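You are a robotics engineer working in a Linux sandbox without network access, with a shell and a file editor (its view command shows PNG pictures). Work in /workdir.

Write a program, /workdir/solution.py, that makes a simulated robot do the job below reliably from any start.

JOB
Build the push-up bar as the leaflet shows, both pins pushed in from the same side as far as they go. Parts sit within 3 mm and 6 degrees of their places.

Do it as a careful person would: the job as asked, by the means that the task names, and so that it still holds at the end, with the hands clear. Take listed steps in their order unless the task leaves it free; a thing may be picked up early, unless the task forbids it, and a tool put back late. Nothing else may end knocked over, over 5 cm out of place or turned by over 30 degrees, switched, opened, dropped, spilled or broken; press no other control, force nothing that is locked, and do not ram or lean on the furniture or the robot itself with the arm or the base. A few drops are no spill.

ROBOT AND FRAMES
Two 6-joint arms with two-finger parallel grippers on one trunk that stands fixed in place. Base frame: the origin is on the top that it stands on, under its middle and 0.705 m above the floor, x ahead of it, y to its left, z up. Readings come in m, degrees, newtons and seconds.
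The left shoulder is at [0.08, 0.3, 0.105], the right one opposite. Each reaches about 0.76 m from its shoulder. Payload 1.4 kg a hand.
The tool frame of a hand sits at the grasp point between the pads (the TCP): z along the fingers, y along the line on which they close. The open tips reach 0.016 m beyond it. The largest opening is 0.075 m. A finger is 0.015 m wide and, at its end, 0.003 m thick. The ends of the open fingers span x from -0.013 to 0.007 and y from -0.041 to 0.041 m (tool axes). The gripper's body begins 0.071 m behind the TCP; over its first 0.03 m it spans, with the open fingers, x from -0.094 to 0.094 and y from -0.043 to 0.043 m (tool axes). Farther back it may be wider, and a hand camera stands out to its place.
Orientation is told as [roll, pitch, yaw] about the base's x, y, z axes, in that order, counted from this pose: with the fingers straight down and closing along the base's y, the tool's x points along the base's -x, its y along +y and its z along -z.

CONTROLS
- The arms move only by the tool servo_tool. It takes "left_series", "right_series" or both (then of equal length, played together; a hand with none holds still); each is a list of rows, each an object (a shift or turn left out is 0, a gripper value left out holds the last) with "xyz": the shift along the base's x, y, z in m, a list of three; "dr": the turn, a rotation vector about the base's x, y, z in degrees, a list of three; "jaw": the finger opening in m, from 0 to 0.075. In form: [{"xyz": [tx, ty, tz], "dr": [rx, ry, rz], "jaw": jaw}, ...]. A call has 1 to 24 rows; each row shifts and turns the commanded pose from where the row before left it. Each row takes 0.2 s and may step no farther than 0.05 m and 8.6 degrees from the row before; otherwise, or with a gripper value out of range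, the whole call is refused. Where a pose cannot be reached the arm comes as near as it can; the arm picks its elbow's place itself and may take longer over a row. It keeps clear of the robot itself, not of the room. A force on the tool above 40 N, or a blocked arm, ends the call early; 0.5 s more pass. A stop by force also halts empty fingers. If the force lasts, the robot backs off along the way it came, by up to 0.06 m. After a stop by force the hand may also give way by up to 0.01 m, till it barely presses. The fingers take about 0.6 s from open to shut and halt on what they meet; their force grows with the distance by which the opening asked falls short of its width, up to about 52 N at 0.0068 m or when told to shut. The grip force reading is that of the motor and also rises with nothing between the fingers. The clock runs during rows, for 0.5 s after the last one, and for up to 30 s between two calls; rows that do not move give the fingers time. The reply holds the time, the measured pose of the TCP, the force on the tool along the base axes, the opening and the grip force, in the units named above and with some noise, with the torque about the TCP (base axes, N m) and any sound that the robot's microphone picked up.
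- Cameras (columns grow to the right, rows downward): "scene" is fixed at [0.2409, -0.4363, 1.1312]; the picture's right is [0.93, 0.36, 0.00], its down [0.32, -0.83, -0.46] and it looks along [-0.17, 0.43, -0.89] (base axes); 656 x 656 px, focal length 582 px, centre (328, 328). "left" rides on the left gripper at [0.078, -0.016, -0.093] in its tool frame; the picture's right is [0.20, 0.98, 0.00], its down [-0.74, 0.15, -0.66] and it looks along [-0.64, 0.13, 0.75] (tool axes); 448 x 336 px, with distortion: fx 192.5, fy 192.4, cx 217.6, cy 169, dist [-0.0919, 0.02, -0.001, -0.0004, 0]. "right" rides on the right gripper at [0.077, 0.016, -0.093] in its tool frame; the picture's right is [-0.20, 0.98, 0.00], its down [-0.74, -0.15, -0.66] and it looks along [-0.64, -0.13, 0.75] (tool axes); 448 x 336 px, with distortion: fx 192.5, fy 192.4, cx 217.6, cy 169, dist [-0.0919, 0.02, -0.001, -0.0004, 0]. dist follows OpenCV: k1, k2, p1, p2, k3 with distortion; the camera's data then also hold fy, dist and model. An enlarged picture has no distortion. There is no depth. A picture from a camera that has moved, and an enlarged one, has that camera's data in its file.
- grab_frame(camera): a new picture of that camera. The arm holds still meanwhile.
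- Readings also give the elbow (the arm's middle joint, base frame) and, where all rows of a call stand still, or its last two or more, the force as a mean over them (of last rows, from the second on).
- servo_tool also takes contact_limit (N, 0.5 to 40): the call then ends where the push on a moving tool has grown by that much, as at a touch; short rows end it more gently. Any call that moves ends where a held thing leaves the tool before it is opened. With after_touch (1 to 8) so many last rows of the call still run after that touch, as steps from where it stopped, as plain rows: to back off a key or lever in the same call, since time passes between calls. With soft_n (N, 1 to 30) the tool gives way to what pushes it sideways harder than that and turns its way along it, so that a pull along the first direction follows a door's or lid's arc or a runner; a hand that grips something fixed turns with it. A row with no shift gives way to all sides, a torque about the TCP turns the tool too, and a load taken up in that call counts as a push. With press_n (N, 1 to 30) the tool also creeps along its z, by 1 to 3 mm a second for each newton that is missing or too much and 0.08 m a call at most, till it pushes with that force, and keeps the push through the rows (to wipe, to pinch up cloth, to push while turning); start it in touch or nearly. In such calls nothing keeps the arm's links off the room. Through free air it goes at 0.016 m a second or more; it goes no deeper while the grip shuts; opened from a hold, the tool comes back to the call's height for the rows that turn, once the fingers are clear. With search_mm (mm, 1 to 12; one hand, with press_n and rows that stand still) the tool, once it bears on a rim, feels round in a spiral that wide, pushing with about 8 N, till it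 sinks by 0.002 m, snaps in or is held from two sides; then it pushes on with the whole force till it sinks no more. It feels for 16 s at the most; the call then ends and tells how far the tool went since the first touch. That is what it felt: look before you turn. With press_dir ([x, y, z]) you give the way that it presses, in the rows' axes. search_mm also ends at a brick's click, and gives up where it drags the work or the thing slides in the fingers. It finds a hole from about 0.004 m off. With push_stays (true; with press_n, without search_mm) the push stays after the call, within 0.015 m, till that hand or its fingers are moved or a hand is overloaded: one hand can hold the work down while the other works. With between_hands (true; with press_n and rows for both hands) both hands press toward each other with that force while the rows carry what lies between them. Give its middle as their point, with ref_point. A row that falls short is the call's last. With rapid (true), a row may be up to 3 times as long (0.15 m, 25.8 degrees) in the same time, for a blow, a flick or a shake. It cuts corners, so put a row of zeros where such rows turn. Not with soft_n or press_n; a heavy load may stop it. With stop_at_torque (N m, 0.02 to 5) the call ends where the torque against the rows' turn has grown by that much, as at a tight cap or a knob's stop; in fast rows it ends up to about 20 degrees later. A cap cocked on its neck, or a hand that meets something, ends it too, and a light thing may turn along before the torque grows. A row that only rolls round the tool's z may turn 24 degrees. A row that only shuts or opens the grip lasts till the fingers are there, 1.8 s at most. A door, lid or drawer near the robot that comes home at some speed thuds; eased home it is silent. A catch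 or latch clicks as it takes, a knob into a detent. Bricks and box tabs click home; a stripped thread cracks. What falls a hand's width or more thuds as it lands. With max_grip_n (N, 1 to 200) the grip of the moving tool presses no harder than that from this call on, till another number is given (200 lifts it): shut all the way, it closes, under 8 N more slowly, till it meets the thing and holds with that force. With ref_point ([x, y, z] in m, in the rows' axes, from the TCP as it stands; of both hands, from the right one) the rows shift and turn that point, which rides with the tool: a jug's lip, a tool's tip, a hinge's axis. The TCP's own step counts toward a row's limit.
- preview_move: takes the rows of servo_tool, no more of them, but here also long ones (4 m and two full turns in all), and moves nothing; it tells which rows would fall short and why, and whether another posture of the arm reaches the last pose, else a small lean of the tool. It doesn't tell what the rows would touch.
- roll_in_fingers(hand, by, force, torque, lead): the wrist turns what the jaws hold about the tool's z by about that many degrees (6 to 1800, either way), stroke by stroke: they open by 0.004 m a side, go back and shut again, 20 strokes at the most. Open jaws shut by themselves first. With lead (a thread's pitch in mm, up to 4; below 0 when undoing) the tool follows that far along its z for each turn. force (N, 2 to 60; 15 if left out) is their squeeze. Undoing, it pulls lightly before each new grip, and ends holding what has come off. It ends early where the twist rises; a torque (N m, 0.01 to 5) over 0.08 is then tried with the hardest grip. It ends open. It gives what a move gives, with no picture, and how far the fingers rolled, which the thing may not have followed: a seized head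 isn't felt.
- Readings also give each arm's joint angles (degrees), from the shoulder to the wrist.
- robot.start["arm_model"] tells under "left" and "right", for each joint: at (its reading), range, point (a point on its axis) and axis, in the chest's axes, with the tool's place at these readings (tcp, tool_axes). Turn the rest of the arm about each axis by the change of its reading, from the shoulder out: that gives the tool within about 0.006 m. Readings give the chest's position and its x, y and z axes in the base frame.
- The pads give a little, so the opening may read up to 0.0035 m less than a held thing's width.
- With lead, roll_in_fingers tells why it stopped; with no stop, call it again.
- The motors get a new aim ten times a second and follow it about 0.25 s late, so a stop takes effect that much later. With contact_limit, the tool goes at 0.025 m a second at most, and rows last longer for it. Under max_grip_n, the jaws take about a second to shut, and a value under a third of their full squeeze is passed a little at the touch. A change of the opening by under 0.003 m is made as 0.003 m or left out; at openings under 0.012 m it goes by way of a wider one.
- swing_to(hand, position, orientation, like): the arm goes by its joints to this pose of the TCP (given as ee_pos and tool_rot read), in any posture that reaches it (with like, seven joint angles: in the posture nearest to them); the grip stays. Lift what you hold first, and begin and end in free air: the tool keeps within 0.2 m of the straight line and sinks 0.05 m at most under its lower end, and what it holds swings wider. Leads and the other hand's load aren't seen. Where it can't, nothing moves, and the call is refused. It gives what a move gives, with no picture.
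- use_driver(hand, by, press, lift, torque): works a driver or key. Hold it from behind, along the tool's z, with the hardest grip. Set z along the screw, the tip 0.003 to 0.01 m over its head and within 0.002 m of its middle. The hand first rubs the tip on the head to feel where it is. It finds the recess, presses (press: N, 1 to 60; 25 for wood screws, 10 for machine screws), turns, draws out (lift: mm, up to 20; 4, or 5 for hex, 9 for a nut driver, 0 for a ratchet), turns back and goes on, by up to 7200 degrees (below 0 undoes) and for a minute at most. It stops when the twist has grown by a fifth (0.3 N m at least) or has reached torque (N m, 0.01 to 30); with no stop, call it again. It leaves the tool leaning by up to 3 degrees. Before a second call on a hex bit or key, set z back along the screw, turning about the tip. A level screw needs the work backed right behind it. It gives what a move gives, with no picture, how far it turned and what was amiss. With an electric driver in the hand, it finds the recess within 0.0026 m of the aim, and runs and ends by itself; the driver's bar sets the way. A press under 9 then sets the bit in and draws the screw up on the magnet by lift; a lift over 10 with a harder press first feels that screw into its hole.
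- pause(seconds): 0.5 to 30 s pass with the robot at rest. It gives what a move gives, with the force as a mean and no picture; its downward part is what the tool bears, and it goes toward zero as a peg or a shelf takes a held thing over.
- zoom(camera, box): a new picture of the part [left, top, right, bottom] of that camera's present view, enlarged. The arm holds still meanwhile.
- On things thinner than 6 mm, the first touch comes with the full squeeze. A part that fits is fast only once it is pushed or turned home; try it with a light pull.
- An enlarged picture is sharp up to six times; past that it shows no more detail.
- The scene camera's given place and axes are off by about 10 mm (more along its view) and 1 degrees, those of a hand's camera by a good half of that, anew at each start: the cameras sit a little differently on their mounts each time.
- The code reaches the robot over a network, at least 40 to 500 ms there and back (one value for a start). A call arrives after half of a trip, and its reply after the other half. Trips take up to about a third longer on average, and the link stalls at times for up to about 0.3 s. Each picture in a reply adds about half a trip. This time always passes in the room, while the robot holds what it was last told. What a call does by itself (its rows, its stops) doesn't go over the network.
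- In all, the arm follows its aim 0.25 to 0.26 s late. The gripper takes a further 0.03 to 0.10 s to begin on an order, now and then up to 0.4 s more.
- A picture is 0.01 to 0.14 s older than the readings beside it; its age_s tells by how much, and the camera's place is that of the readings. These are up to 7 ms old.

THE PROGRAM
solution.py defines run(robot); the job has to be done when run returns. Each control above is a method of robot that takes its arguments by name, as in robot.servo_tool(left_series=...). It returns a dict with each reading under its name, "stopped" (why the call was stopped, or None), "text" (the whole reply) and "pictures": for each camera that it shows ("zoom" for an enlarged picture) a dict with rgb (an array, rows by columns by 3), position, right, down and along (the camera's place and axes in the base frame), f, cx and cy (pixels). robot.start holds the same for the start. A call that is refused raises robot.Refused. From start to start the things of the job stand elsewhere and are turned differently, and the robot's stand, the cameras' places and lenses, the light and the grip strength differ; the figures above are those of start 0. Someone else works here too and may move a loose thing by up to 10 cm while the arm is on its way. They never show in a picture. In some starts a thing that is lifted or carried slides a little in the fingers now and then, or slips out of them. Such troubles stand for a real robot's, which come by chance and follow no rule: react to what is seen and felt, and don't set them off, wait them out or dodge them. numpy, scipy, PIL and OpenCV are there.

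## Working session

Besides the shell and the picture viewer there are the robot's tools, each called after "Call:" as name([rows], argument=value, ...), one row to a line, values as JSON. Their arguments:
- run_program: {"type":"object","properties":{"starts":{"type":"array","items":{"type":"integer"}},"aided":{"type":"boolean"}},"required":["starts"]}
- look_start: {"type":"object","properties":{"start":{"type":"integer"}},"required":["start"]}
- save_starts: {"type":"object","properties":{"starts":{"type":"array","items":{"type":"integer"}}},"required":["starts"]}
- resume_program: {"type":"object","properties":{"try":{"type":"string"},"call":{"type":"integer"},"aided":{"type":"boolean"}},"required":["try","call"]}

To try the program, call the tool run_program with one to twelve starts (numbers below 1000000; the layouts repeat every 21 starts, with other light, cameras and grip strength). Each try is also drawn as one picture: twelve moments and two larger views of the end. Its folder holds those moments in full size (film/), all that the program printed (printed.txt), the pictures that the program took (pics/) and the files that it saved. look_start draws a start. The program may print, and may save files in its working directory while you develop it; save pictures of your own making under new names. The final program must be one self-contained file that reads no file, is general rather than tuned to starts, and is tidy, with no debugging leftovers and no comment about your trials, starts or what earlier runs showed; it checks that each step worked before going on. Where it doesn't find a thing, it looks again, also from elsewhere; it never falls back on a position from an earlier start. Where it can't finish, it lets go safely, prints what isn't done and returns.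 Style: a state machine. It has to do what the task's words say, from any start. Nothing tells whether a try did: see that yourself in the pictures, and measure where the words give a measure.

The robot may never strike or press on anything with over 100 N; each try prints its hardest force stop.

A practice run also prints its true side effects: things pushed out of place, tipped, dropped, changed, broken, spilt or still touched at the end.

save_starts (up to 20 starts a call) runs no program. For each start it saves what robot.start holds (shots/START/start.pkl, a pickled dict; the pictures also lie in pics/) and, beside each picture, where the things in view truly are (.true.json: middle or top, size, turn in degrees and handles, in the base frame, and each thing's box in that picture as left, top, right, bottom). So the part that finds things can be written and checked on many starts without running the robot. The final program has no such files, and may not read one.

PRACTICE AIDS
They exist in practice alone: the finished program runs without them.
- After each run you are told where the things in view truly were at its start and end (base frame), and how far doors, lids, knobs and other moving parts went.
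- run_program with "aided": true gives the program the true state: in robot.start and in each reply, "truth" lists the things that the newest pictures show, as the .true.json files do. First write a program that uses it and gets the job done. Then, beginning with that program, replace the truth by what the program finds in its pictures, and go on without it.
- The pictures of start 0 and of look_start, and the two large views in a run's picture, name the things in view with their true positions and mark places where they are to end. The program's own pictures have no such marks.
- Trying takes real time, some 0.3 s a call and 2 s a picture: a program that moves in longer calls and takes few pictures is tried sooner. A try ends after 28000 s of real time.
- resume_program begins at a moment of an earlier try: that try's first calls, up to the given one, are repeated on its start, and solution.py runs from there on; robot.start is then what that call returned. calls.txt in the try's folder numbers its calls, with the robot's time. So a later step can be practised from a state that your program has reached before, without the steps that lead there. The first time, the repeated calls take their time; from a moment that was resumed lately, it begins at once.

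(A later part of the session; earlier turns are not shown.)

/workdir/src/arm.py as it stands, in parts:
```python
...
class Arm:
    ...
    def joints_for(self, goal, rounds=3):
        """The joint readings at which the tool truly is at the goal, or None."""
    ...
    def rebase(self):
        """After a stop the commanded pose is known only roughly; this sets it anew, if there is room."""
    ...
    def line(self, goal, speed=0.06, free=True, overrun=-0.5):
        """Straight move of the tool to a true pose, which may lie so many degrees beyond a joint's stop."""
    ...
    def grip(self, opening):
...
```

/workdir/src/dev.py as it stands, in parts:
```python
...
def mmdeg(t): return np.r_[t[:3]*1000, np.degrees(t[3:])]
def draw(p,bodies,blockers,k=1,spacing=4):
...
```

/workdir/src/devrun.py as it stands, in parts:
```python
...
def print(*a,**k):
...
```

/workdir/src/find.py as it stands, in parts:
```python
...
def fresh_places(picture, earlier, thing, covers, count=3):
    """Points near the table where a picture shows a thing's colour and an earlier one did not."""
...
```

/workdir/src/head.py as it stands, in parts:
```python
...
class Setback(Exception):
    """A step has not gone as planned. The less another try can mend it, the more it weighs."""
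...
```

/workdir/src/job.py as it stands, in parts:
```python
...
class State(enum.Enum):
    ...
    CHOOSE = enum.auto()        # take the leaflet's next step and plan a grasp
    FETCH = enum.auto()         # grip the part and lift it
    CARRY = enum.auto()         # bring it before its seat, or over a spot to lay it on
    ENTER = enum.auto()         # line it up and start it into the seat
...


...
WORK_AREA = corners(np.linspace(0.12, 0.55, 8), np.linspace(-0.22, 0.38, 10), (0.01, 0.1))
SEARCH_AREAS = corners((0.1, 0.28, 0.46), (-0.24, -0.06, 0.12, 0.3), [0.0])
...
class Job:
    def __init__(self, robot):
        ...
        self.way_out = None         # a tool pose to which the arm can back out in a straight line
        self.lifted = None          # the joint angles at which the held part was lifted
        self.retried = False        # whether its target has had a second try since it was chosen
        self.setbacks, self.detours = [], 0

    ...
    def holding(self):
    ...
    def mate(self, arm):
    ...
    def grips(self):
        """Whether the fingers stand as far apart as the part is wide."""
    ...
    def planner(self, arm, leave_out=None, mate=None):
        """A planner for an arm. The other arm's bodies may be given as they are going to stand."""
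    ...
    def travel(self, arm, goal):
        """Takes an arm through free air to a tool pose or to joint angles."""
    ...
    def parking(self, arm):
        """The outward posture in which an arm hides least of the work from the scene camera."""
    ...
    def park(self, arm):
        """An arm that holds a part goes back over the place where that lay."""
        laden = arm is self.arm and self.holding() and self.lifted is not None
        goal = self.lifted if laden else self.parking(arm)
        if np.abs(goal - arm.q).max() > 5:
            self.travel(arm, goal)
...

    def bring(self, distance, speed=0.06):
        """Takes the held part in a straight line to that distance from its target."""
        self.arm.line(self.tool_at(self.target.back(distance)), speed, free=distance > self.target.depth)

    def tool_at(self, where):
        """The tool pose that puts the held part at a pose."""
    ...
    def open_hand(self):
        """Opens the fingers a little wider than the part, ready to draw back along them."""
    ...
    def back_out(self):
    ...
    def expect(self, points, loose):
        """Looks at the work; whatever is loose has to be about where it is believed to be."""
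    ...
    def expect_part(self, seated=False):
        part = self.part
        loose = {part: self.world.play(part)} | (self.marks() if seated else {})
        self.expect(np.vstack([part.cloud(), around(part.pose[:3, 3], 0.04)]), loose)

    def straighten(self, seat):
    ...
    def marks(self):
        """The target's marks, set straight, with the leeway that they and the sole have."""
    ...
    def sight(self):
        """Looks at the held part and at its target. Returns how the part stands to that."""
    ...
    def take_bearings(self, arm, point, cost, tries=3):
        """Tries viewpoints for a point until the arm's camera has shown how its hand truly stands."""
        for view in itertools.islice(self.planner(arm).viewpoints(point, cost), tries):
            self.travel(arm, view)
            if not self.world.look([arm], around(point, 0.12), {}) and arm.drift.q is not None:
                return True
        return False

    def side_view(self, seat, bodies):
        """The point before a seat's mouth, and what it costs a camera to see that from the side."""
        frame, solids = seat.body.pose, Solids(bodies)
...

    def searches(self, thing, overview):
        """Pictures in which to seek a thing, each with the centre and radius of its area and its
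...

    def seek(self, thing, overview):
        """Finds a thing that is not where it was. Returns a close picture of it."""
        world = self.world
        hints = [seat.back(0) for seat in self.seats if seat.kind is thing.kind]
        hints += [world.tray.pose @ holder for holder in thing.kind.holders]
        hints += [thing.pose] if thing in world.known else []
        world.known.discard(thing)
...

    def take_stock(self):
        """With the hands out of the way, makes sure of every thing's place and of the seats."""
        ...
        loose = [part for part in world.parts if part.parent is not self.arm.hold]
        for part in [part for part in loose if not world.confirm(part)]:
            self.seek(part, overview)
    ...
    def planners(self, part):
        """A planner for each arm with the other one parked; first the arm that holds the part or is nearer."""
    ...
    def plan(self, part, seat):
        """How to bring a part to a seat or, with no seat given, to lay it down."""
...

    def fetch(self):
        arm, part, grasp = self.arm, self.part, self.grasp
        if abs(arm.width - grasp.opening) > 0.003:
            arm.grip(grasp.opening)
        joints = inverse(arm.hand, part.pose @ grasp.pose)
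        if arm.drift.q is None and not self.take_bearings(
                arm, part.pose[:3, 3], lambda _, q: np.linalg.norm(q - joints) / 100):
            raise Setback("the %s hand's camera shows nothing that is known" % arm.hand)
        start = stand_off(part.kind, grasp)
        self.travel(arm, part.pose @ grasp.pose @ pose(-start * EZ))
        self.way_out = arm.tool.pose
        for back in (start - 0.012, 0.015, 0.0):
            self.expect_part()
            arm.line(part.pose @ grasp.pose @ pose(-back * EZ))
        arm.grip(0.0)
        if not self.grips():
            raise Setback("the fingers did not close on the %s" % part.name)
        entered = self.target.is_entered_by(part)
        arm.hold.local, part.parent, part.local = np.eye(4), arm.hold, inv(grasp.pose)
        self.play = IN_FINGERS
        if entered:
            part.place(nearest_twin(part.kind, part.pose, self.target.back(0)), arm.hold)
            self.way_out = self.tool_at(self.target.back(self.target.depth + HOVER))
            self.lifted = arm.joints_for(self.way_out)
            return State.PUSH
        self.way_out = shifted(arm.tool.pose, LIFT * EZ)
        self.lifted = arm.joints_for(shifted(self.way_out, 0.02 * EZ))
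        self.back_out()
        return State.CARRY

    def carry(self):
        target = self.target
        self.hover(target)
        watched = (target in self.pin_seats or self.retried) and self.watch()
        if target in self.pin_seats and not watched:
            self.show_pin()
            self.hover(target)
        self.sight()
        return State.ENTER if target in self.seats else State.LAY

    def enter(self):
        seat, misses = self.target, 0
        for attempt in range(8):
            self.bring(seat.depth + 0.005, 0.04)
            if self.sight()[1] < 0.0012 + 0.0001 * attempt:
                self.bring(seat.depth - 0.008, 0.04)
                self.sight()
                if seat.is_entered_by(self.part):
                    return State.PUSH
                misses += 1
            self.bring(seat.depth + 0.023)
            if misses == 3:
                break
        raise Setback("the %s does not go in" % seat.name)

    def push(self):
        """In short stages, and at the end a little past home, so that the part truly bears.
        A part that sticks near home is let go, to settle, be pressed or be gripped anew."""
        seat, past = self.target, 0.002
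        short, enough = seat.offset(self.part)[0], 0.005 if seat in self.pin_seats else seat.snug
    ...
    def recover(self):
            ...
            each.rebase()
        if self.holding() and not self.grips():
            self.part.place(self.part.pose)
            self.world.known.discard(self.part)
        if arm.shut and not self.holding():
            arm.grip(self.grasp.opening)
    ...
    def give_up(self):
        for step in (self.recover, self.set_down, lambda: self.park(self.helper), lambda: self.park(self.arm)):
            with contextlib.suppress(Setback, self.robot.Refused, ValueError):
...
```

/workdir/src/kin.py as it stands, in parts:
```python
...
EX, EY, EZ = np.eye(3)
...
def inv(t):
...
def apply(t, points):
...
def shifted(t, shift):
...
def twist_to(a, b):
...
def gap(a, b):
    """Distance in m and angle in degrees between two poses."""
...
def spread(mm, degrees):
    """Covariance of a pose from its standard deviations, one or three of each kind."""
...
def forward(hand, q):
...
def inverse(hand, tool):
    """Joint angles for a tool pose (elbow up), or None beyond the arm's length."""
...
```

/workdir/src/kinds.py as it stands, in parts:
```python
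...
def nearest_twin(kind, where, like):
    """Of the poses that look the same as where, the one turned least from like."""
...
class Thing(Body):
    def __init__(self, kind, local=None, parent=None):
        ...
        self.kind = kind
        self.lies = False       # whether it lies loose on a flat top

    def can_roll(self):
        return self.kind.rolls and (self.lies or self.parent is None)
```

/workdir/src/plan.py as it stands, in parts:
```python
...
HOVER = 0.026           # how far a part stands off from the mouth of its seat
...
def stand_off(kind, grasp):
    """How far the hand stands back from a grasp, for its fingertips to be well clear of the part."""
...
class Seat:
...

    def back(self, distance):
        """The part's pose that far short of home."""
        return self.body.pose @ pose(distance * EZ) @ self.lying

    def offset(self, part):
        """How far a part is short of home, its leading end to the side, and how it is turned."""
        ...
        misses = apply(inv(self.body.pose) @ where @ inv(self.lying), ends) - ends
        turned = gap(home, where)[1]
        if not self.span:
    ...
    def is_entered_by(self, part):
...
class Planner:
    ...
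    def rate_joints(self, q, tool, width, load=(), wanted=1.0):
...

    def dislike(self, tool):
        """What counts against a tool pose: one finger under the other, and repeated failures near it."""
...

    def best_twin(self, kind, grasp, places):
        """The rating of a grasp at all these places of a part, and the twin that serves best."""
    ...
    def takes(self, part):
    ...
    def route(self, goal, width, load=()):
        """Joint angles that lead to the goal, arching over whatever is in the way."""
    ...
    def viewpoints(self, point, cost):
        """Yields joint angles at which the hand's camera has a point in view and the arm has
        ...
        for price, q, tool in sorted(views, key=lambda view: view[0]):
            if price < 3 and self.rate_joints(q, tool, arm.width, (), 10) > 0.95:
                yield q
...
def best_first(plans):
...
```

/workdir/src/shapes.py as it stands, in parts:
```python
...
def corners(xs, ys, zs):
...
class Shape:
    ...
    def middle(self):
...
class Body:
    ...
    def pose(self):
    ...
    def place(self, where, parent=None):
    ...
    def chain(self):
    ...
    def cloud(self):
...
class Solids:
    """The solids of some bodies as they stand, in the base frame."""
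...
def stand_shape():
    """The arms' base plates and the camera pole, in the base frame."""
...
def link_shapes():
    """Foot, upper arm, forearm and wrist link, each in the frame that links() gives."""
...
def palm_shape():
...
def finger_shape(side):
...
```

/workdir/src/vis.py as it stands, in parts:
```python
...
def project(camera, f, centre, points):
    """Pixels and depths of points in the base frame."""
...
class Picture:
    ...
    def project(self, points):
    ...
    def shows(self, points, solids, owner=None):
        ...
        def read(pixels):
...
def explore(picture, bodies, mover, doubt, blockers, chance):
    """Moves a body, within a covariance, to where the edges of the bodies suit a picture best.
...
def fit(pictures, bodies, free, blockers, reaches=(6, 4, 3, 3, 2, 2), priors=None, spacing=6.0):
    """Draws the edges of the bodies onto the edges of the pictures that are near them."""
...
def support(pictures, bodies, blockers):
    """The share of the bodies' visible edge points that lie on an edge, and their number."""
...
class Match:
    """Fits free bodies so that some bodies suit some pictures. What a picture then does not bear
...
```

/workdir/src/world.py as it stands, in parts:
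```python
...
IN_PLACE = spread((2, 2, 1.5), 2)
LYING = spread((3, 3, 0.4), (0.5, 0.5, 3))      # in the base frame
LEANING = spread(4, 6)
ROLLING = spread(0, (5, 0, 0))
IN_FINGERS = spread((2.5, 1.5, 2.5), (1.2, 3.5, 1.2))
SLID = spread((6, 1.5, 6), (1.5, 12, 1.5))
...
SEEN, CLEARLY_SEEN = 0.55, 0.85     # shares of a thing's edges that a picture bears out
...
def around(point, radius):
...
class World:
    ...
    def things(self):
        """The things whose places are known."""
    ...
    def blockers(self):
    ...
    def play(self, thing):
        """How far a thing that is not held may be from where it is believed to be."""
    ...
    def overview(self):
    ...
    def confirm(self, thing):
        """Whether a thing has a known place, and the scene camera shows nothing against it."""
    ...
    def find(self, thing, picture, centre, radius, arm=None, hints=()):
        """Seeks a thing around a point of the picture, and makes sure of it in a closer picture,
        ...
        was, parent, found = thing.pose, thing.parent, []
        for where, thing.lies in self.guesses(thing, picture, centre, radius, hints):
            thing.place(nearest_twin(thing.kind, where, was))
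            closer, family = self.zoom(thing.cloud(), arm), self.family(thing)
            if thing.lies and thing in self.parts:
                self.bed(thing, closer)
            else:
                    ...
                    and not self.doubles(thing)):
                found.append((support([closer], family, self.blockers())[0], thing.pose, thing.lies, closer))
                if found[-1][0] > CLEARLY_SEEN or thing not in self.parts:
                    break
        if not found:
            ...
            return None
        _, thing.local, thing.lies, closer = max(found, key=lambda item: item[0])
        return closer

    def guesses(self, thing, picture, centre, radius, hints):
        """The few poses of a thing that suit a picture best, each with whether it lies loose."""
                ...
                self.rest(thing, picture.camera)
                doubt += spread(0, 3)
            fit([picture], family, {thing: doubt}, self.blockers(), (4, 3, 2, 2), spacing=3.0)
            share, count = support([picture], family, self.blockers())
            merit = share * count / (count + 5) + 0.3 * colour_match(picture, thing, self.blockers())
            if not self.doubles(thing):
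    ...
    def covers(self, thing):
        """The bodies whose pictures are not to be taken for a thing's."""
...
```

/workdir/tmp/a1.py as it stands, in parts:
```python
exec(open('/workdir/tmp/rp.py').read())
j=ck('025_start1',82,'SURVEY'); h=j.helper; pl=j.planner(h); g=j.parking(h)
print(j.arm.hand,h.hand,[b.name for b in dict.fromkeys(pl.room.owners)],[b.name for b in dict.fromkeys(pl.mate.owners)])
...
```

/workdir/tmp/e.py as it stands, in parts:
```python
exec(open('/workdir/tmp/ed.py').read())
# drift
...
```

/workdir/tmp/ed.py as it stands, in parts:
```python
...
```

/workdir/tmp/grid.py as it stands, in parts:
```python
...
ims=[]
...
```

```bash
cd /workdir; python tmp/grid.py tmp/m.jpg 3 520 tmp/c05.jpg tmp/c13.jpg tmp/c14.jpg tmp/c28.jpg tmp/c30.jpg tmp/c19.jpg; python tmp/sum.py 025_start11 025_start4 | cut -c1-330
```

```text
025_start11: S
  l upr>fir !!#35 the left arm was stopped: stopped in row 9 (left hand): the held thing S {#48 upright scene -> (304.8 178.1 19.9)(0.0 0.0 1.0) 0.88 27s}
  l upr>fir !!#63 dropped on purpose S {#78 upright scene -> (245.9 60.6 48.9)(0.9 0.3 0.0) 0.79 54s}
  l upr>spo !!#93 the left arm was stopped: stopped in row 12 (left hand): the held thin S {#106 upright scene -> (297.3 11.9 39.0)(0.3 1.0 0.0) 0.87 31s}
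  l upr>spo !!#121 the left arm was stopped: stopped in row 7 (left hand): the held thin S {#134 upright scene -> (288.1 -13.2 39.1)(0.0 1.0 0.0) 0.85 45s}
  l upr>fir E 19/2.7 22/1.8 22/1.3 9/0.3 P 0.2 =0.8
  l upr>sec E 20/0.4 9/0.6 P -0.0 =0.2
  l gri>gri !!#217 the left arm was stopped: stopped in row 8 (left hand): the held thin S {#230 grip bar scene -> (453.3 129.9 27.5)(0.0 0.0 1.0) 0.88 9s}
  l gri>gri E 41/1.6 47/0.8 32/0.3 P 19.4 5.5 0.6 =0.7
  l pin>spo L =-0.2
  l pin>fir !!#305 the left arm was stopped: stopped in row 6 (left hand): the held thin S {#320 pin scene -> (418.3 141.9 12.9)(0.0 1.0 0.1) 0.74 11s}
  l pin>fir !!#333 the left arm was stopped: stopped in row 8 (left hand): the held thin S {#345 pin scene -> (398.2 81.9 12.9)(0.5 0.9 0.1) 0.86 3s}
  l pin>fir !!#359 dropped on purpose S {#374 pin scene -> (329.8 -30.2 8.8)(0.9 0.4 0.1) 0.77 12s}
  r pin>fir E 63/3.9 60/5.2 61/2.3 62/2.2 60/2.8 61/1.9 61/1.5 49/0.9 P 37.3 24.8 12.4 -0.0 Pr =0.1 =-0.0 =-0.1
  l pin>spo !!#466 the left arm was stopped: stopped in row 6 (left hand): the held thin S {#482 pin scene -> (528.3 342.9 10.6)(0.5 0.8 -0.1) 0.57 16s}
  l pin>spo (miss#487 tool,pin) !!#487 not seen as expected: tool, pin S !!#498 no way to bring the pin to its place S {#506 pin False } {#511 pin scene -> (510.7 310.8 37.0)(-0.5 -0.6 0.6) 0.62 12s}
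  l pin>spo (miss#516 pin) !!#516 not seen as expected: pin S
  l pin>spo (miss#531 pin) !!#531 not seen as expected: pin S
  l pin>spo (miss#546 pin) !!#546 not seen as expected: pin S
  l pin>spo (miss#561 pin) !!#561 not seen as expected: pinNot done: second pin (not seen as expected: pin).
025_start4: S
  l upr>fir !!#36 dropped on purpose S {#51 upright scene -> (352.5 78.8 25.4)(0.9 0.5 -0.1) 0.76 31s}
  l upr>spo L =-0.1
  l upr>fir E 20/0.6 9/0.4 P 1.0 =0.6
  l upr>sec E 20/2.2 20/2.5 22/1.1 8/0.5 P 0.7 =0.6
  l gri>gri E !!#161 dropped on purpose S {#170 upright False } {#177 upright scene -> None 64s} {#182 upright scene -> None 48s} {#187 upright scene -> (284.7 80.7 24.9)(-0.0 -0.0 1.0) 0.55 61s} {#192 grip bar scene -> (213.2 -10.3 140.0)(0.6 -0.6 0.5) 0.75 28s}
  r gri>gri E 43/3.8 46/0.8 32/1.2 P 26.7 14.3 0.4 =0.3
  l pin>spo L =0.0
  l pin>fir E 59/9.3 60/2.8 60/2.4 62/1.1 49/0.4 P 37.2 25.6 14.5 -0.0 Pr =0.9 =0.3 =-0.0
  l pin>spo L !!#337 dropped on purpose S {#353 pin scene -> (492.1 229.3 13.1)(0.0 1.0 0.1) 0.72 13s}
  l pin>sec E 60/2.7 61/0.5 47/0.5 P 32.2 22.1 8.2 1.8 Pr =1.6 =0.1 =-0.2 I BUILT
```

View /workdir/tmp/m.jpg

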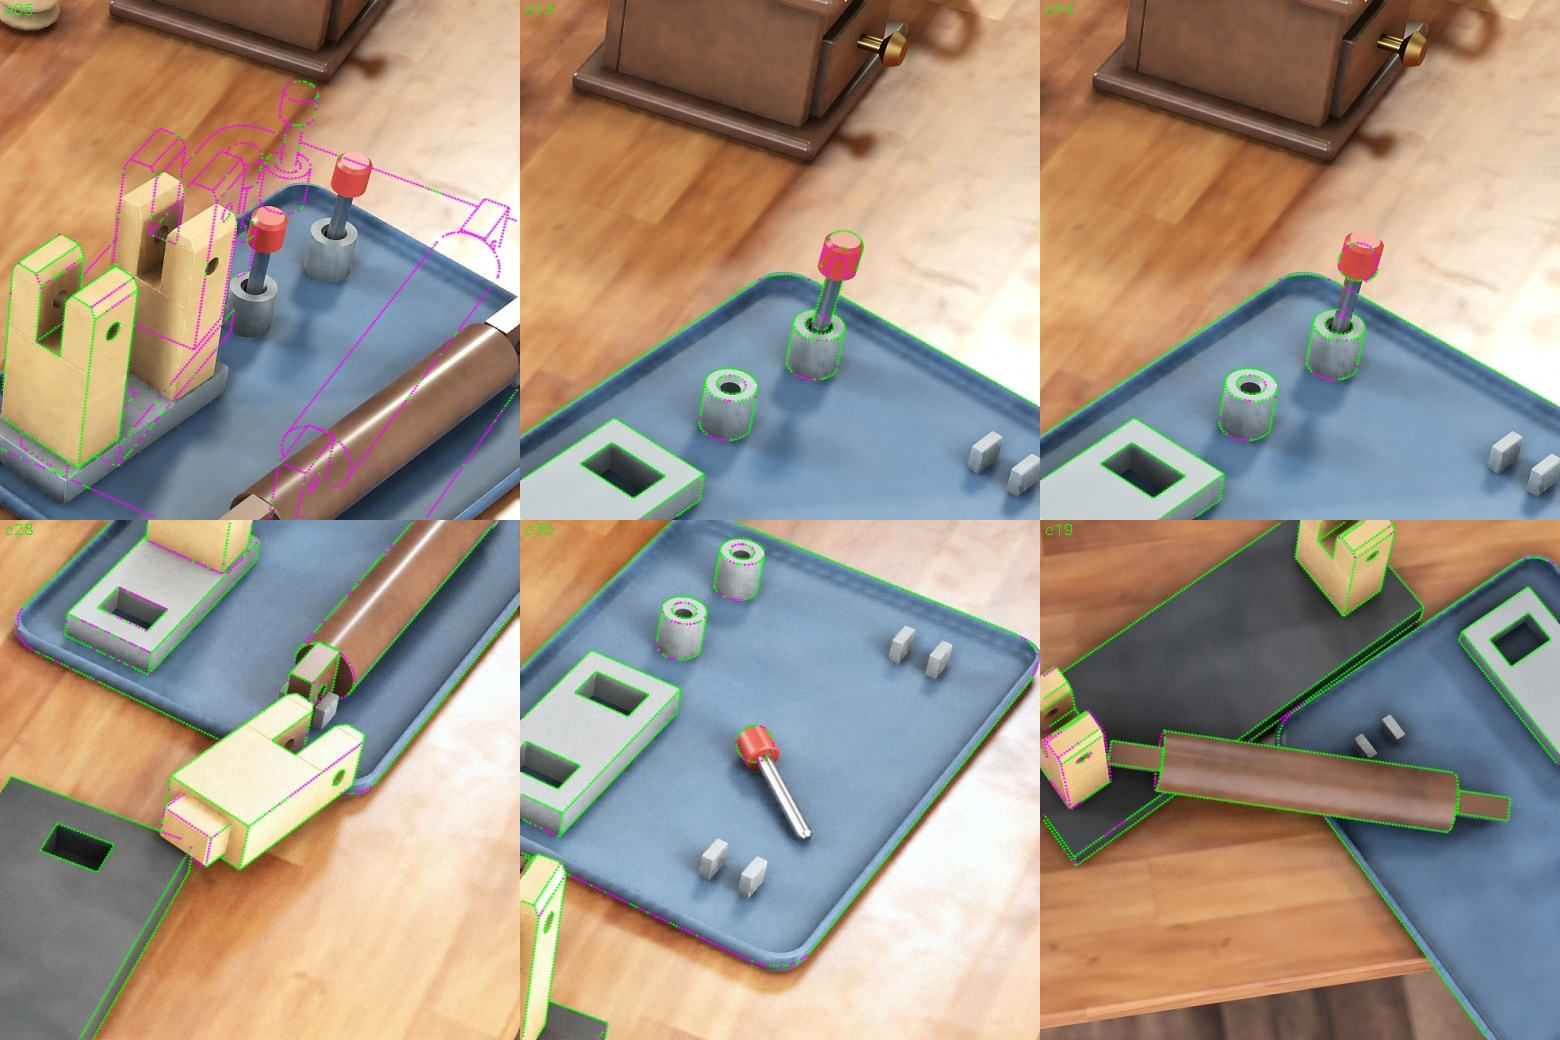

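```bash
cd /workdir; cat > tmp/a3.py <<'E'
__name__='x'
exec(open('/workdir/tmp/d3.py').read())
j,w,over,tr=setup('025_start11',468,469,482); t=j.part
print({(tuple(o['centre']),o['yaw'],o['tilt']) for o in tr if 'pin' in o['name']})
h=w.tray.pose@t.kind.holders[1]; print(apply(h,t.shape.middle()))
w.known.add(t); t.place(h); t.lies=False; p=w.zoom(t.cloud()); ims=[draw(p,[t],w.blockers(),2)]
print(support([p],[t],w.blockers()))
for d in (4*IN_PLACE,4*LEANING):
    t.place(h); fit([p],[t],{t:d},w.blockers(),(4,3,2,2),spacing=3.0); print(support([p],[t],w.blockers()),mmdeg(twist_to(h,t.pose)))
    t.place(h); Match([p],[t],{t:d/4},w.blockers()); print(support([p],[t],w.blockers()),mmdeg(twist_to(h,t.pose))); ims.append(draw(p,[t],w.blockers(),2))
u,v=(2*p.project(t.pose[:3,3])[0]).astype(int)
montage([i[v-120:v+260,u-150:u+150] for i in ims],3,'tmp/m.jpg',450)
j,w,over,tr=setup('025_start4',339,340,353); print({(tuple(o['centre']),o['yaw'],o['tilt']) for o in tr if 'pin' in o['name']})
E
python tmp/a3.py
```

```text
{((0.112, -0.074, 0.101), -143.0, 90), ((0.489, 0.281, 0.041), 39.0, 175)}
[0.49 0.28 0.04]
(np.float64(0.25929656532723194), 80)
(np.float64(0.33566193380687304), 81) [ 0.48  0.04 -0.08 -2.53  0.94 -0.44]
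(np.float64(0.9836940042845691), 83) [ 2.1  -2.27  0.69  2.5   3.54  0.01]
(np.float64(0.35849146189315967), 81) [ 1.48  0.29 -1.04 -3.1   2.7  -8.2 ]
(np.float64(0.9755580026847125), 83) [ 1.9  -2.39  0.8   2.37  3.84  0.14]
{((0.146, -0.076, 0.101), -133.0, 90), ((0.492, 0.21, 0.011), 7.0, 95)}
```

View /workdir/tmp/m.jpg

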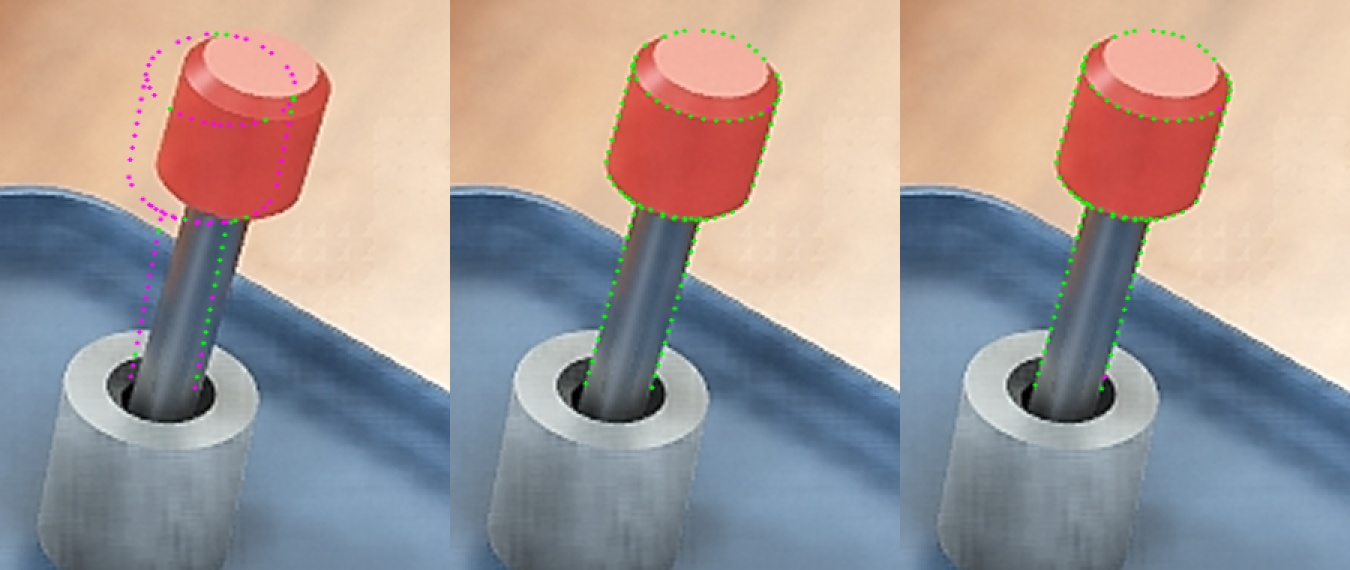

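```bash
cd /workdir; python tmp/a2.py 025_start11 28 37 left | cut -c1-200; python - <<'E'
import pickle,glob,re
for d in sorted(glob.glob('/workdir/runs/02[45]_*')):
    log=pickle.load(open(d+'/log.pkl','rb'))
    for i,(n,kw,r) in enumerate(log):
        if r.get('stopped'):
            h='left' if 'left_series' in kw else 'right'
            # calls since the grip shut
            k=max(j for j in range(i) if log[j][0]=='servo_tool' and h+'_series' in log[j][1] and log[j][1][h+'_series'][0].get('jaw')==0)
            rows=[len(log[j][1][h+'_series']) for j in range(k+1,i+1) if log[j][0]=='servo_tool']
            p0=log[k][2][h+'_ee_pos']; p=r[h+'_ee_pos']
            print(d[-11:],i,r['stopped'][:110],'| calls',rows,'moved',[round(1000*(a-b)) for a,b in zip(p,p0)],'t+%.1f'%(r['clock']-log[k][2]['clock']),'w',r[h+'_grip_width'], 'sound' in r['text'] and re.findall(r'sound.*',r['text']))
E
sed -n 1,30p runs/025_start11/dev.txt | cut -c1-200
```

```text
29 8 dq [ -4.25   0.88   7.67 -10.42  -0.34  -4.42] lag [-0.35  1.12  0.86 -1.22 -0.83 -0.31] dxyz [ 15.8  14.9 -36.6] F [-1.0, -0.7, 2.4]
32 5 dq [-1.    0.98  2.32 -3.44  0.02 -0.86] lag [-0.51  0.76  1.26 -1.56 -0.46 -0.46] dxyz [  4.5   3.6 -14.1] F [-1.1, -1.6, 3.0]
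33 1 dq [-0.02  0.05  0.03 -0.08 -0.   -0.02] lag [-0.49  0.72  1.23 -1.48 -0.46 -0.44] dxyz [ 0.2  0.  -0.3] F [-1.1, -2.6, 7.3]
34 8 dq [-0.05 -0.16 -7.72  8.26  0.02  0.03] lag [-0.21  0.5  -0.88  1.37 -0.47 -0.22] dxyz [ 0.3  0.2 34.3] F [-4.2, 1.6, -3.7]
35 24 dq [ 13.65  -3.61  -6.79   1.09 -13.26 -35.68] lag [0. 0. 0. 0. 0. 0.] dxyz [-48.4 -77.1  45.5] F [0.1, 0.2, -0.1]
37 1 dq [-0.04  0.06 -0.06  0.05  0.07 -0.03] lag [ 0.04 -0.06  0.06 -0.05 -0.07  0.03] dxyz [0.3 0.3 0. ] F [-0.5, 0.3, -0.6]
[ 40.92  -6.9  100.47  65.76 101.43  32.78]
024_start19 103 stopped in row 8 (left hand): the held thing left the tool; the commanded pose is now the measured one | calls [8] moved [3, -1, 36] t+2.0 w 0.0 False
024_start21 113 stopped in row 12 (left hand): the held thing left the tool; the commanded pose is now the measured one | calls [8, 24] moved [-96, -104, 137] t+6.2 w 0.0 False
024_start39 88 stopped in row 7 (left hand): the held thing left the tool; the commanded pose is now the measured one | calls [8] moved [3, 1, 39] t+2.6 w 0.0 False
024_start39 272 stopped in row 6 (left hand): the held thing left the tool; the commanded pose is now the measured one | calls [8] moved [2, 0, 41] t+2.3 w 0.0 False
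025_start11 35 stopped in row 9 (left hand): the held thing left the tool; the commanded pose is now the measured one | calls [8, 24] moved [-48, -77, 80] t+5.2 w 0.0 False
025_start11 93 stopped in row 12 (left hand): the held thing left the tool; the commanded pose is now the measured one | calls [8, 24] moved [-40, 13, 45] t+6.1 w 0.0 False
025_start11 121 stopped in row 7 (left hand): the held thing left the tool; the commanded pose is now the measured one | calls [8, 13] moved [-87, -48, 27] t+4.9 w 0.0 False
025_start11 217 stopped in row 8 (left hand): the held thing left the tool; the commanded pose is now the measured one | calls [8] moved [1, 0, 39] t+1.9 w 0.0 False
025_start11 305 stopped in row 6 (left hand): the held thing left the tool; the commanded pose is now the measured one | calls [8] moved [1, 0, 36] t+2.2 w 0.0 False
025_start11 333 stopped in row 8 (left hand): the held thing left the tool; the commanded pose is now the measured one | calls [8, 24] moved [-42, -125, 55] t+5.1 w 0.0 False
025_start11 466 stopped in row 6 (left hand): the held thing left the tool; the commanded pose is now the measured one | calls [8] moved [2, 0, 36] t+2.0 w 0.0 False
WAKE #0 t=0
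  mounts ['(-3.4 -5.9 -5.3 -0.1 -0.2 -0.5)', '(2.0 -4.3 17.3 -1.0 -0.1 0.2)']
SURVEY #10 t=7
   find#12 sole scene (335.0 80.0 55.0) -> (193.1 -8.3 26.2)(-0.0 0.0 1.0) 0.98 5s
   find#13 tray scene (335.0 80.0 55.0) -> (445.6 228.2 2.8)(-0.0 0.0 1.0) 0.84 3s
   [('sole', '(193.3 -8.6 24.0)', 35.8), ('tray', '(445.5 227.9 -0.0)', 42.2)] [False, False, False, False, False]  ERRsol(0.3 -0.6 1.5) ERRpin(1.2 -0.5 0.0) ERRpin(1.3 -0.8 -0.0)
CHOOSE #18 t=7
  plan left upright -> first upright z in part (0.5 0.0 -0.9) 0s
FETCH #18 t=7
   #22 [l t91/122 u91/128 u86/59 g88/102 p95/14] [s s98/215 t83/333 u90/181 u85/148 g90/185 p99/19 p89/38] dL(-0.1 4.2 3.9 -2.1 -0.2 1.1) 1s
   #25 [l t87/187 u92/175 u81/73 g87/155] [s s98/125 t80/400 u95/226 u64/123 g86/171 p97/32 p98/60] dL(-1.8 -1.5 -0.9 -0.0 0.1 -0.1) 1s
   #28 [l t86/188 u91/174 u87/70 g85/152] [s s98/125 t80/399 u94/225 u65/110 g87/171 p100/30 p98/54] dL(1.9 -0.8 -0.1 0.1 0.1 0.3) 1s
   #31 [l t84/165 u94/168 u77/50 g92/143] [s s99/125 t79/341 u95/159 u65/55 g84/171 p99/20] 1s
CARRY #34 t=53
  SETBACK #35 Setback the left arm was stopped: stopped in row 9 (left hand): the held thing left the tool; the commanded pose is now the measured one
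RECOVER #35 t=56
SURVEY #37 t=58
   confirm#42 tray True (-47.9 -19.9 -0.4 -0.2 -0.1 -13.2)
   confirm#45 pin True (-0.9 -2.6 -1.1 3.8 -2.0 0.0)
   confirm#46 pin True (-0.2 -3.1 -1.0 4.4 -0.5 -0.0)
   find#48 upright scene (301.0 184.0 25.0) -> (304.8 178.1 19.9)(0.0 0.0 1.0) 0.88 27s
   [('sole', '(193.4 -8.6 24.0)', 35.9), ('tray', '(423.1 180.5 -0.4)', 29.1)] [False, False, False, False, False]  ERRsol(0.4 -0.7 1.5) ERRgri(-0.2 -1.5 -0.3) ERRpin(1.8 0.8 -1.5) ERRpin(0.9 0.2 -1.3
CHOOSE #48 t=64
  plan left upright -> first upright z in part (0.5 0.0 -0.9) 1s
FETCH #48 t=64
   #52 [l s93/22 t89/184 u93/178 u85/74 g86/157] [s s96/170 t77/392 u94/234 u85/203 g80/174 p100/62 p97/24] dL(-1.5 1.9 1.5 0.0 -0.2 -0.1) 1s
   #55 [l s100/26 t86/180 u91/176 u81/75 g85/154] [s s96/170 t76/393 u95/211 u87/181 g81/174 p100/62 p97/24] 1s
   #58 [l s97/14 t87/170 u93/168 u83/50 g85/146] [s s97/170 t74/380 u96/153 u89/106 g84/174 p100/62 p97/24] 1s
CARRY #61 t=117
   DROP at (199.8 21.4 111.3)
```

```bash
cd /workdir; python - <<'E'
exec(open('tmp/ed.py').read())
# --- finder: hints get the wide search; a prior for lying flat
sub('world','''                doubt += spread(0, 3)
            fit(''','''                doubt += spread(0, 3)
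            elif k >= len(places):
                explore(picture, family, thing, doubt, self.blockers(), np.random.default_rng(0))
            fit(''')
sub('world','''        for where, thing.lies in self.guesses(thing, picture, centre, radius, hints):
            thing.place(nearest_twin(thing.kind, where, was))
            closer, family = self.zoom(thing.cloud(), arm), self.family(thing)
            if thing.lies and thing in self.parts:
''','''        for where, loose in self.guesses(thing, picture, centre, radius, hints):
            thing.place(nearest_twin(thing.kind, where, was))
            closer, family, thing.lies = self.zoom(thing.cloud(), arm), self.family(thing), loose
            if loose and thing in self.parts:
''')
sub('world','''                found.append((support([closer], family, self.blockers())[0], thing.pose, thing.lies, closer))
                if found[-1][0] > CLEARLY_SEEN or thing not in self.parts:
''','''                share, leans = support([closer], family, self.blockers())[0], loose and not thing.lies
                found.append((share - 0.08 * leans, thing.pose, thing.lies, closer))
                if share > CLEARLY_SEEN or thing not in self.parts:
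''')
sub('world','''        _, thing.local, thing.lies, closer = max(found, key=lambda item: item[0])
''','''        _, thing.local, thing.lies, closer = max(found, key=lambda item: item[0])
        thing.vague = thing in self.parts
''')
sub('kinds','''        self.lies = False       # whether it lies loose on a flat top
''','''        self.lies = False       # whether it lies loose on a flat top
        self.vague = False      # whether its pose has been found in one picture alone
        self.misleads = 0       # how often such a pose has not held in a second picture
''')
sub('world','''LEANING = spread(4, 6)
''','''LEANING = spread(4, 6)
VAGUE = spread(7, 7)
''')
# --- plan: failures
cut('plan','    def dislike','    def best_twin','''    def failures_near(self, tool):
        gaps = (gap(tool, failure) for failure in self.arm.failures)
        return sum(math.exp(-(distance / 0.04) ** 2 - (angle / 25) ** 2) for distance, angle in gaps)

    def dislike(self, tool):
        """What counts against a tool pose: one finger under the other, and repeated failures near it."""
        return 0.25 * abs(tool[2, 1]) + min(1.0, 0.5 * max(0.0, self.failures_near(tool) - 1))

''')
sub('plan','''            if price < 3 and self.rate_joints(q, tool, arm.width, (), 10) > 0.95:''','''            if price < 3 and self.rate_joints(q, tool, arm.width, (), 10) > 0.95 and self.failures_near(tool) < 0.05:''')
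cut('plan','    def offset','        turned = gap(home','''    def misses(self, part):
        """Where the corners of a part's leading end are, seen from their places in the body."""
        where = inv(self.body.pose) @ nearest_twin(self.kind, part.pose, self.back(0)) @ inv(self.lying)
        ends = corners((-self.span, self.span), [0], [-self.depth])
        return apply(where, ends) - ends

    def offset(self, part):
        """How far a part is short of home, its leading end to the side, and how it is turned."""
        home, misses = self.back(0), self.misses(part)
        where = nearest_twin(self.kind, part.pose, home)
''')
sub('plan','''    def back(self, distance):
        """The part's pose that far short of home."""
        return self.body.pose @ pose(distance * EZ) @ self.lying''','''    def back(self, distance, aside=(0, 0)):
        """The part's pose that far short of home."""
        return self.body.pose @ pose([*aside, distance]) @ self.lying''')
# --- job
sub('job','''    FETCH = enum.auto()         # grip the part and lift it
''','''    FETCH = enum.auto()         # go to the part and grip it
    LIFT = enum.auto()          # lift it, and see that it comes along
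''')
sub('job','''    def bring(self, distance, speed=0.06):
        """Takes the held part in a straight line to that distance from its target."""
        self.arm.line(self.tool_at(self.target.back(distance)), speed, free=distance > self.target.depth)
''','''    def bring(self, distance, speed=0.06, aside=(0, 0)):
        """Takes the held part in a straight line to that distance from its target."""
        self.arm.line(self.tool_at(self.target.back(distance, aside)), speed, free=distance > self.target.depth)
''')
sub('job','''        loose = {part: self.world.play(part)} | (self.marks() if seated else {})
        self.expect(np.vstack([part.cloud(), around(part.pose[:3, 3], 0.04)]), loose)
''','''        loose = {part: VAGUE if part.vague else self.world.play(part)} | (self.marks() if seated else {})
        part.misleads += part.vague
        self.expect(np.vstack([part.cloud(), around(part.pose[:3, 3], 0.04)]), loose)
        part.vague, part.misleads = False, 0
''')
sub('job','''        for view in itertools.islice(self.planner(arm).viewpoints(point, cost), tries):
            self.travel(arm, view)
''','''        for view in itertools.islice(self.planner(arm).viewpoints(point, cost), tries):
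            try:
                self.travel(arm, view)
            except Setback:
                arm.failures.append(forward(arm.hand, view))
                arm.rebase()
                continue
''')
cut('job','    def searches','    def take_stock','''    def scene_searches(self, thing, leads, overview):
        """Pictures in which to seek a thing, each with the centre and radius of its area and its arm."""
        world, last = self.world, thing.pose[:3, 3] * [1, 1, 0]
        for centre in leads:
            yield world.zoom(around(centre, 0.13) * [1, 1, 0.3]), centre, 0.07, None
        if thing in world.parts:
            yield world.zoom(around(last, 0.16) * [1, 1, 0.3]), last, 0.14, None
        else:
            yield overview, WORK_AREA.mean(0), 0.42, None

    def hand_searches(self, thing, leads, overview):
        """The like from the hands' cameras, also of what is hidden from the scene camera."""
        world, last = self.world, thing.pose[:3, 3] * [1, 1, 0]
        machine = Solids(world.blockers())
        hidden = [centre for centre in SEARCH_AREAS
                  if not overview.shows(around(centre, 0.04) * [1, 1, 0] + 0.03 * EZ, machine).all()]
        for centre in [*leads[:1], last, *sorted(hidden, key=lambda centre: np.linalg.norm(centre - last))][:6]:
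            arm = world.arms["left" if centre[1] > 0 else "right"]
            self.park(self.mate(arm))
            self.take_bearings(arm, centre, lambda camera, _: gap(camera.pose, pose(centre + 0.35 * EZ))[0], 2)
            yield world.zoom(around(centre, 0.3) * [1, 1, 0], arm), centre, 0.15, arm

    def seek(self, thing, overview):
        """Finds a thing that is not where it was. Returns a close picture of it.
        The scene camera is asked first, unless it has just been wrong about the thing."""
        world = self.world
        hints = [seat.back(0) for seat in self.seats if seat.kind is thing.kind]
        hints += [world.tray.pose @ holder for holder in thing.kind.holders]
        hints += [thing.pose] if thing in world.known else []
        world.known.discard(thing)
        leads = fresh_places(overview, world.at_first, thing, world.covers(thing)) if thing in world.parts else []
        searches = [each(thing, leads, overview) for each in (self.scene_searches, self.hand_searches)]
        for picture, centre, radius, arm in itertools.chain(*searches[::-1 if thing.misleads % 2 else 1]):
            closer = world.find(thing, picture, centre, radius, arm, hints)
            if arm:
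                self.park(arm)
            if closer and (arm is None or world.confirm(thing)):
                return closer
            world.known.discard(thing)
        raise Setback("the %s is nowhere to be seen" % thing.name, 11)

''')
sub('job','''        for part in [part for part in loose if not world.confirm(part)]:''','''        for part in [part for part in loose if part.misleads or not world.confirm(part)]:''')
cut('job','    def fetch','    def carry','''    def fetch(self):
        """The plan is made anew when a look has told much that it did not reckon with."""
        arm, part, grasp = self.arm, self.part, self.grasp
        if abs(arm.width - grasp.opening) > 0.003:
            arm.grip(grasp.opening)
        if arm.drift.q is None:
            joints = inverse(arm.hand, part.pose @ grasp.pose)
            if not self.take_bearings(arm, part.pose[:3, 3], lambda _, q: np.linalg.norm(q - joints) / 100):
                raise Setback("the %s hand's camera shows nothing that is known" % arm.hand)
            return State.CHOOSE
        start, planned, vague = stand_off(part.kind, grasp), part.pose, part.vague
        self.travel(arm, part.pose @ grasp.pose @ pose(-start * EZ))
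        self.way_out = arm.tool.pose
        for back in (start - 0.012, 0.015, 0.0):
            self.expect_part()
            if vague and np.greater(gap(planned, part.pose), (0.008, 8)).any():
                self.back_out()
                return State.CHOOSE
            arm.line(part.pose @ grasp.pose @ pose(-back * EZ))
        arm.grip(0.0)
        if not self.grips():
            raise Setback("the fingers did not close on the %s" % part.name)
        entered = self.target.is_entered_by(part)
        arm.hold.local, part.parent, part.local = np.eye(4), arm.hold, inv(grasp.pose)
        self.play, self.lifted = IN_FINGERS, None
        if not entered:
            return State.LIFT
        part.place(nearest_twin(part.kind, part.pose, self.target.back(0)), arm.hold)
        self.way_out = self.tool_at(self.target.back(self.target.depth + HOVER))
        self.lifted = arm.joints_for(self.way_out)
        return State.PUSH

    def lift(self):
        """A part that lags behind the fingers is set back, for it would drag its holder along."""
        arm, part, lay = self.arm, self.part, self.part.cloud()
        self.way_out = shifted(arm.tool.pose, LIFT * EZ)
        self.back_out()
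        sag = np.r_[0.012 * arm.hold.pose[2, :3], np.zeros(3)]
        self.expect(np.vstack([lay, part.cloud()]), {arm.hold: IN_FINGERS + np.outer(sag, sag)})
        rise = (part.cloud() - lay)[:, 2].min()
        if rise < LIFT - 0.012:
            arm.line(shifted(arm.tool.pose, -max(rise, 0.0) * EZ), free=False)
            raise Setback("the %s has slid in the fingers" % part.name)
        self.lifted = arm.joints_for(shifted(arm.tool.pose, 0.02 * EZ))
        return State.CARRY

''')
cut('job','    def enter','    def push','''    def enter(self):
        """A joint that sticks makes the part veer as it goes in. The next try aims a little against that."""
        seat, aim, misses = self.target, np.zeros(2), 0
        for attempt in range(9):
            self.bring(seat.depth + 0.005, 0.04, aim)
            self.sight()
            if np.hypot(*(seat.misses(self.part)[:, :2] - aim).T).max() < 0.0012 + 0.0001 * attempt:
                self.bring(seat.depth - 0.008, 0.04, 1.5 * aim)
                short, aside, _ = self.sight()
                if seat.is_entered_by(self.part) and (aside < 0.002 or short < seat.depth - 0.007):
                    return State.PUSH
                aim = np.clip(0.5 * aim - 0.4 * seat.misses(self.part)[:, :2].mean(0), -0.001, 0.001)
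                misses += 1
            self.bring(seat.depth + 0.023, aside=aim)
            if misses == 3:
                break
        raise Setback("the %s does not go in" % seat.name)

''')
sub('job','''        if self.holding() and not self.grips():
            self.part.place(self.part.pose)
            self.world.known.discard(self.part)
''','''        if self.holding() and (self.lifted is None or not self.grips()):
            self.part.place(self.part.pose)
            self.world.known.discard(self.part)
            if self.lifted is None:
                self.open_hand()
''')
sub('job','''        self.lifted = None          # the joint angles at which the held part was lifted
''','''        self.lifted = None          # the joint angles at which the held part has come clear of its place
''')
sub('job','''        laden = arm is self.arm and self.holding() and self.lifted is not None
        goal = self.lifted if laden else self.parking(arm)
''','''        goal = self.lifted if arm is self.arm and self.holding() else self.parking(arm)
''')
sub('job','''        world = self.world
        self.park(self.helper)
        self.park(self.arm)
        overview''','''        world = self.world
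        self.clear_hands()
        overview''')
sub('job','''    def bring(self''','''    def clear_hands(self):
        """Parks both arms, in the other order if one stands in the other's way."""
        with contextlib.suppress(Setback):
            self.park(self.helper)
        self.park(self.arm)
        self.park(self.helper)

    def bring(self''')
sub('job','''(self.recover, self.set_down, lambda: self.park(self.helper), lambda: self.park(self.arm))''','''(self.recover, self.set_down, self.clear_hands)''')
E
python tmp/a1.py | cut -c1-400 | head -3; cat > tmp/a4.py <<'E'
exec(open('/workdir/tmp/rp.py').read())
def fresh(j):
    w=j.world
    for t,nk in zip(w.things(),[None]*9): pass
    for t in [w.sole,w.tray,*w.parts]:
        nk={'sole':sole_kind,'tray':tray_kind,'upright':upright_kind,'grip bar':bar_kind,'pin':pin_kind}[t.name]()
        t.kind.__dict__.update(nk.__dict__); t.shape=t.kind.shape; t.__dict__.setdefault('vague',False); t.__dict__.setdefault('misleads',0)
    w.stand.shape=stand_shape()
    for a in w.arms.values():
        for b,s in zip(a.links,link_shapes()): b.shape=s
        for b,s in zip(a.fingers,(-1,1)): b.shape=finger_shape(s)
        a.tool.shape=palm_shape()
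    return j
if __name__=='__main__':
    j=fresh(ck('025_start10',140,'RECOVER')); t=j.part; print(t.pose, j.arm.failures)
    for pl in j.planners(t):
        t0=time.time(); tk=pl.takes(t); print(pl.arm.hand,len(tk),[(round(p.rating,2),p.grasp.width,(t.pose@p.twin@p.grasp.pose)[:3,2].round(1).tolist()) for p in best_first(tk)[:6]],time.time()-t0)
    t0=time.time()
    try: p=j.plan(t,j.seats[1]); print(p.rating,p.planner.arm.hand,p.target.name)
    except Setback as e: print(e)
    print(time.time()-t0)
    j=fresh(ck('025_start1',82,'SURVEY')); print(j.planner(j.helper).route(j.parking(j.helper),j.helper.width)[-1])
E
python tmp/a4.py
```

```text
left right ['stand', 'link', 'link', 'sole', 'tray', 'upright', 'upright', 'grip bar', 'pin', 'pin', 'other things', 'leaflet'] ['tool', 'left', 'finger', 'finger', 'link', 'link', 'link', 'link']
[('stand', 1.0), ('link', 1.0), ('link', 1.0), ('sole', 1.0), ('tray', 1.0), ('upright', 1.0), ('upright', 1.0), ('grip bar', 1.0), ('pin', 1.0), ('pin', 1.0), ('other things', 1.0), ('leaflet', 1.0), ('tool', 1.0), ('left', 1.0), ('finger', 1.0), ('finger', np.float64(0.2)), ('link', 1.0), ('link', 1.0), ('link', 1.0)] [ 0.3  -0.14  0.07]
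[('stand', 1.0), ('link', 1.0), ('link', 1.0), ('sole', 1.0), ('tray', 1.0), ('upright', 1.0), ('upright', 1.0), ('grip bar', 1.0), ('pin', 1.0), ('pin', 1.0), ('other things', 1.0), ('leaflet', 1.0), ('tool', 1.0), ('left', 1.0), ('finger', 1.0), ('finger', np.float64(-0.2)), ('link', 1.0), ('link', 1.0), ('link', 1.0)] [ 0.21 -0.56  0.19]
[[ 0.25  0.36 -0.9   0.29]
 [-0.52 -0.73 -0.44  0.2 ]
 [-0.82  0.57  0.    0.03]
 [ 0.    0.    0.    1.  ]] [array([[ 0.63, -0.71, -0.33,  0.29],
       [-0.63, -0.71,  0.33,  0.11],
       [-0.46, -0.  , -0.89,  0.12],
       [ 0.  ,  0.  ,  0.  ,  1.  ]]), array([[ 0.58,  0.36,  0.73,  0.22],
       [ 0.66, -0.73, -0.16,  0.18],
       [ 0.48,  0.57, -0.66,  0.04],
       [ 0.  ,  0.  ,  0.  ,  1.  ]])]
left 18 [(np.float64(0.03), 0.05, [-0.0, -0.6, -0.8]), (np.float64(0.03), 0.05, [-0.0, -0.6, -0.8]), (np.float64(0.03), 0.05, [0.3, -0.5, -0.8]), (np.float64(-0.03), 0.05, [-0.0, -0.6, -0.8]), (np.float64(-0.03), 0.05, [-0.0, -0.6, -0.8]), (np.float64(-0.03), 0.05, [0.3, -0.5, -0.8])] 0.5207397937774658
right 3 [(np.float64(-0.38), 0.03, [-0.4, 0.7, -0.6]), (np.float64(-0.76), 0.03, [-0.4, 0.7, -0.6]), (np.float64(-0.81), 0.03, [-0.1, 0.8, -0.5])] 0.18323564529418945
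no way to bring the upright to its place
40.21005702018738
[-60.   0.  90.  70.  90.   0.]
```

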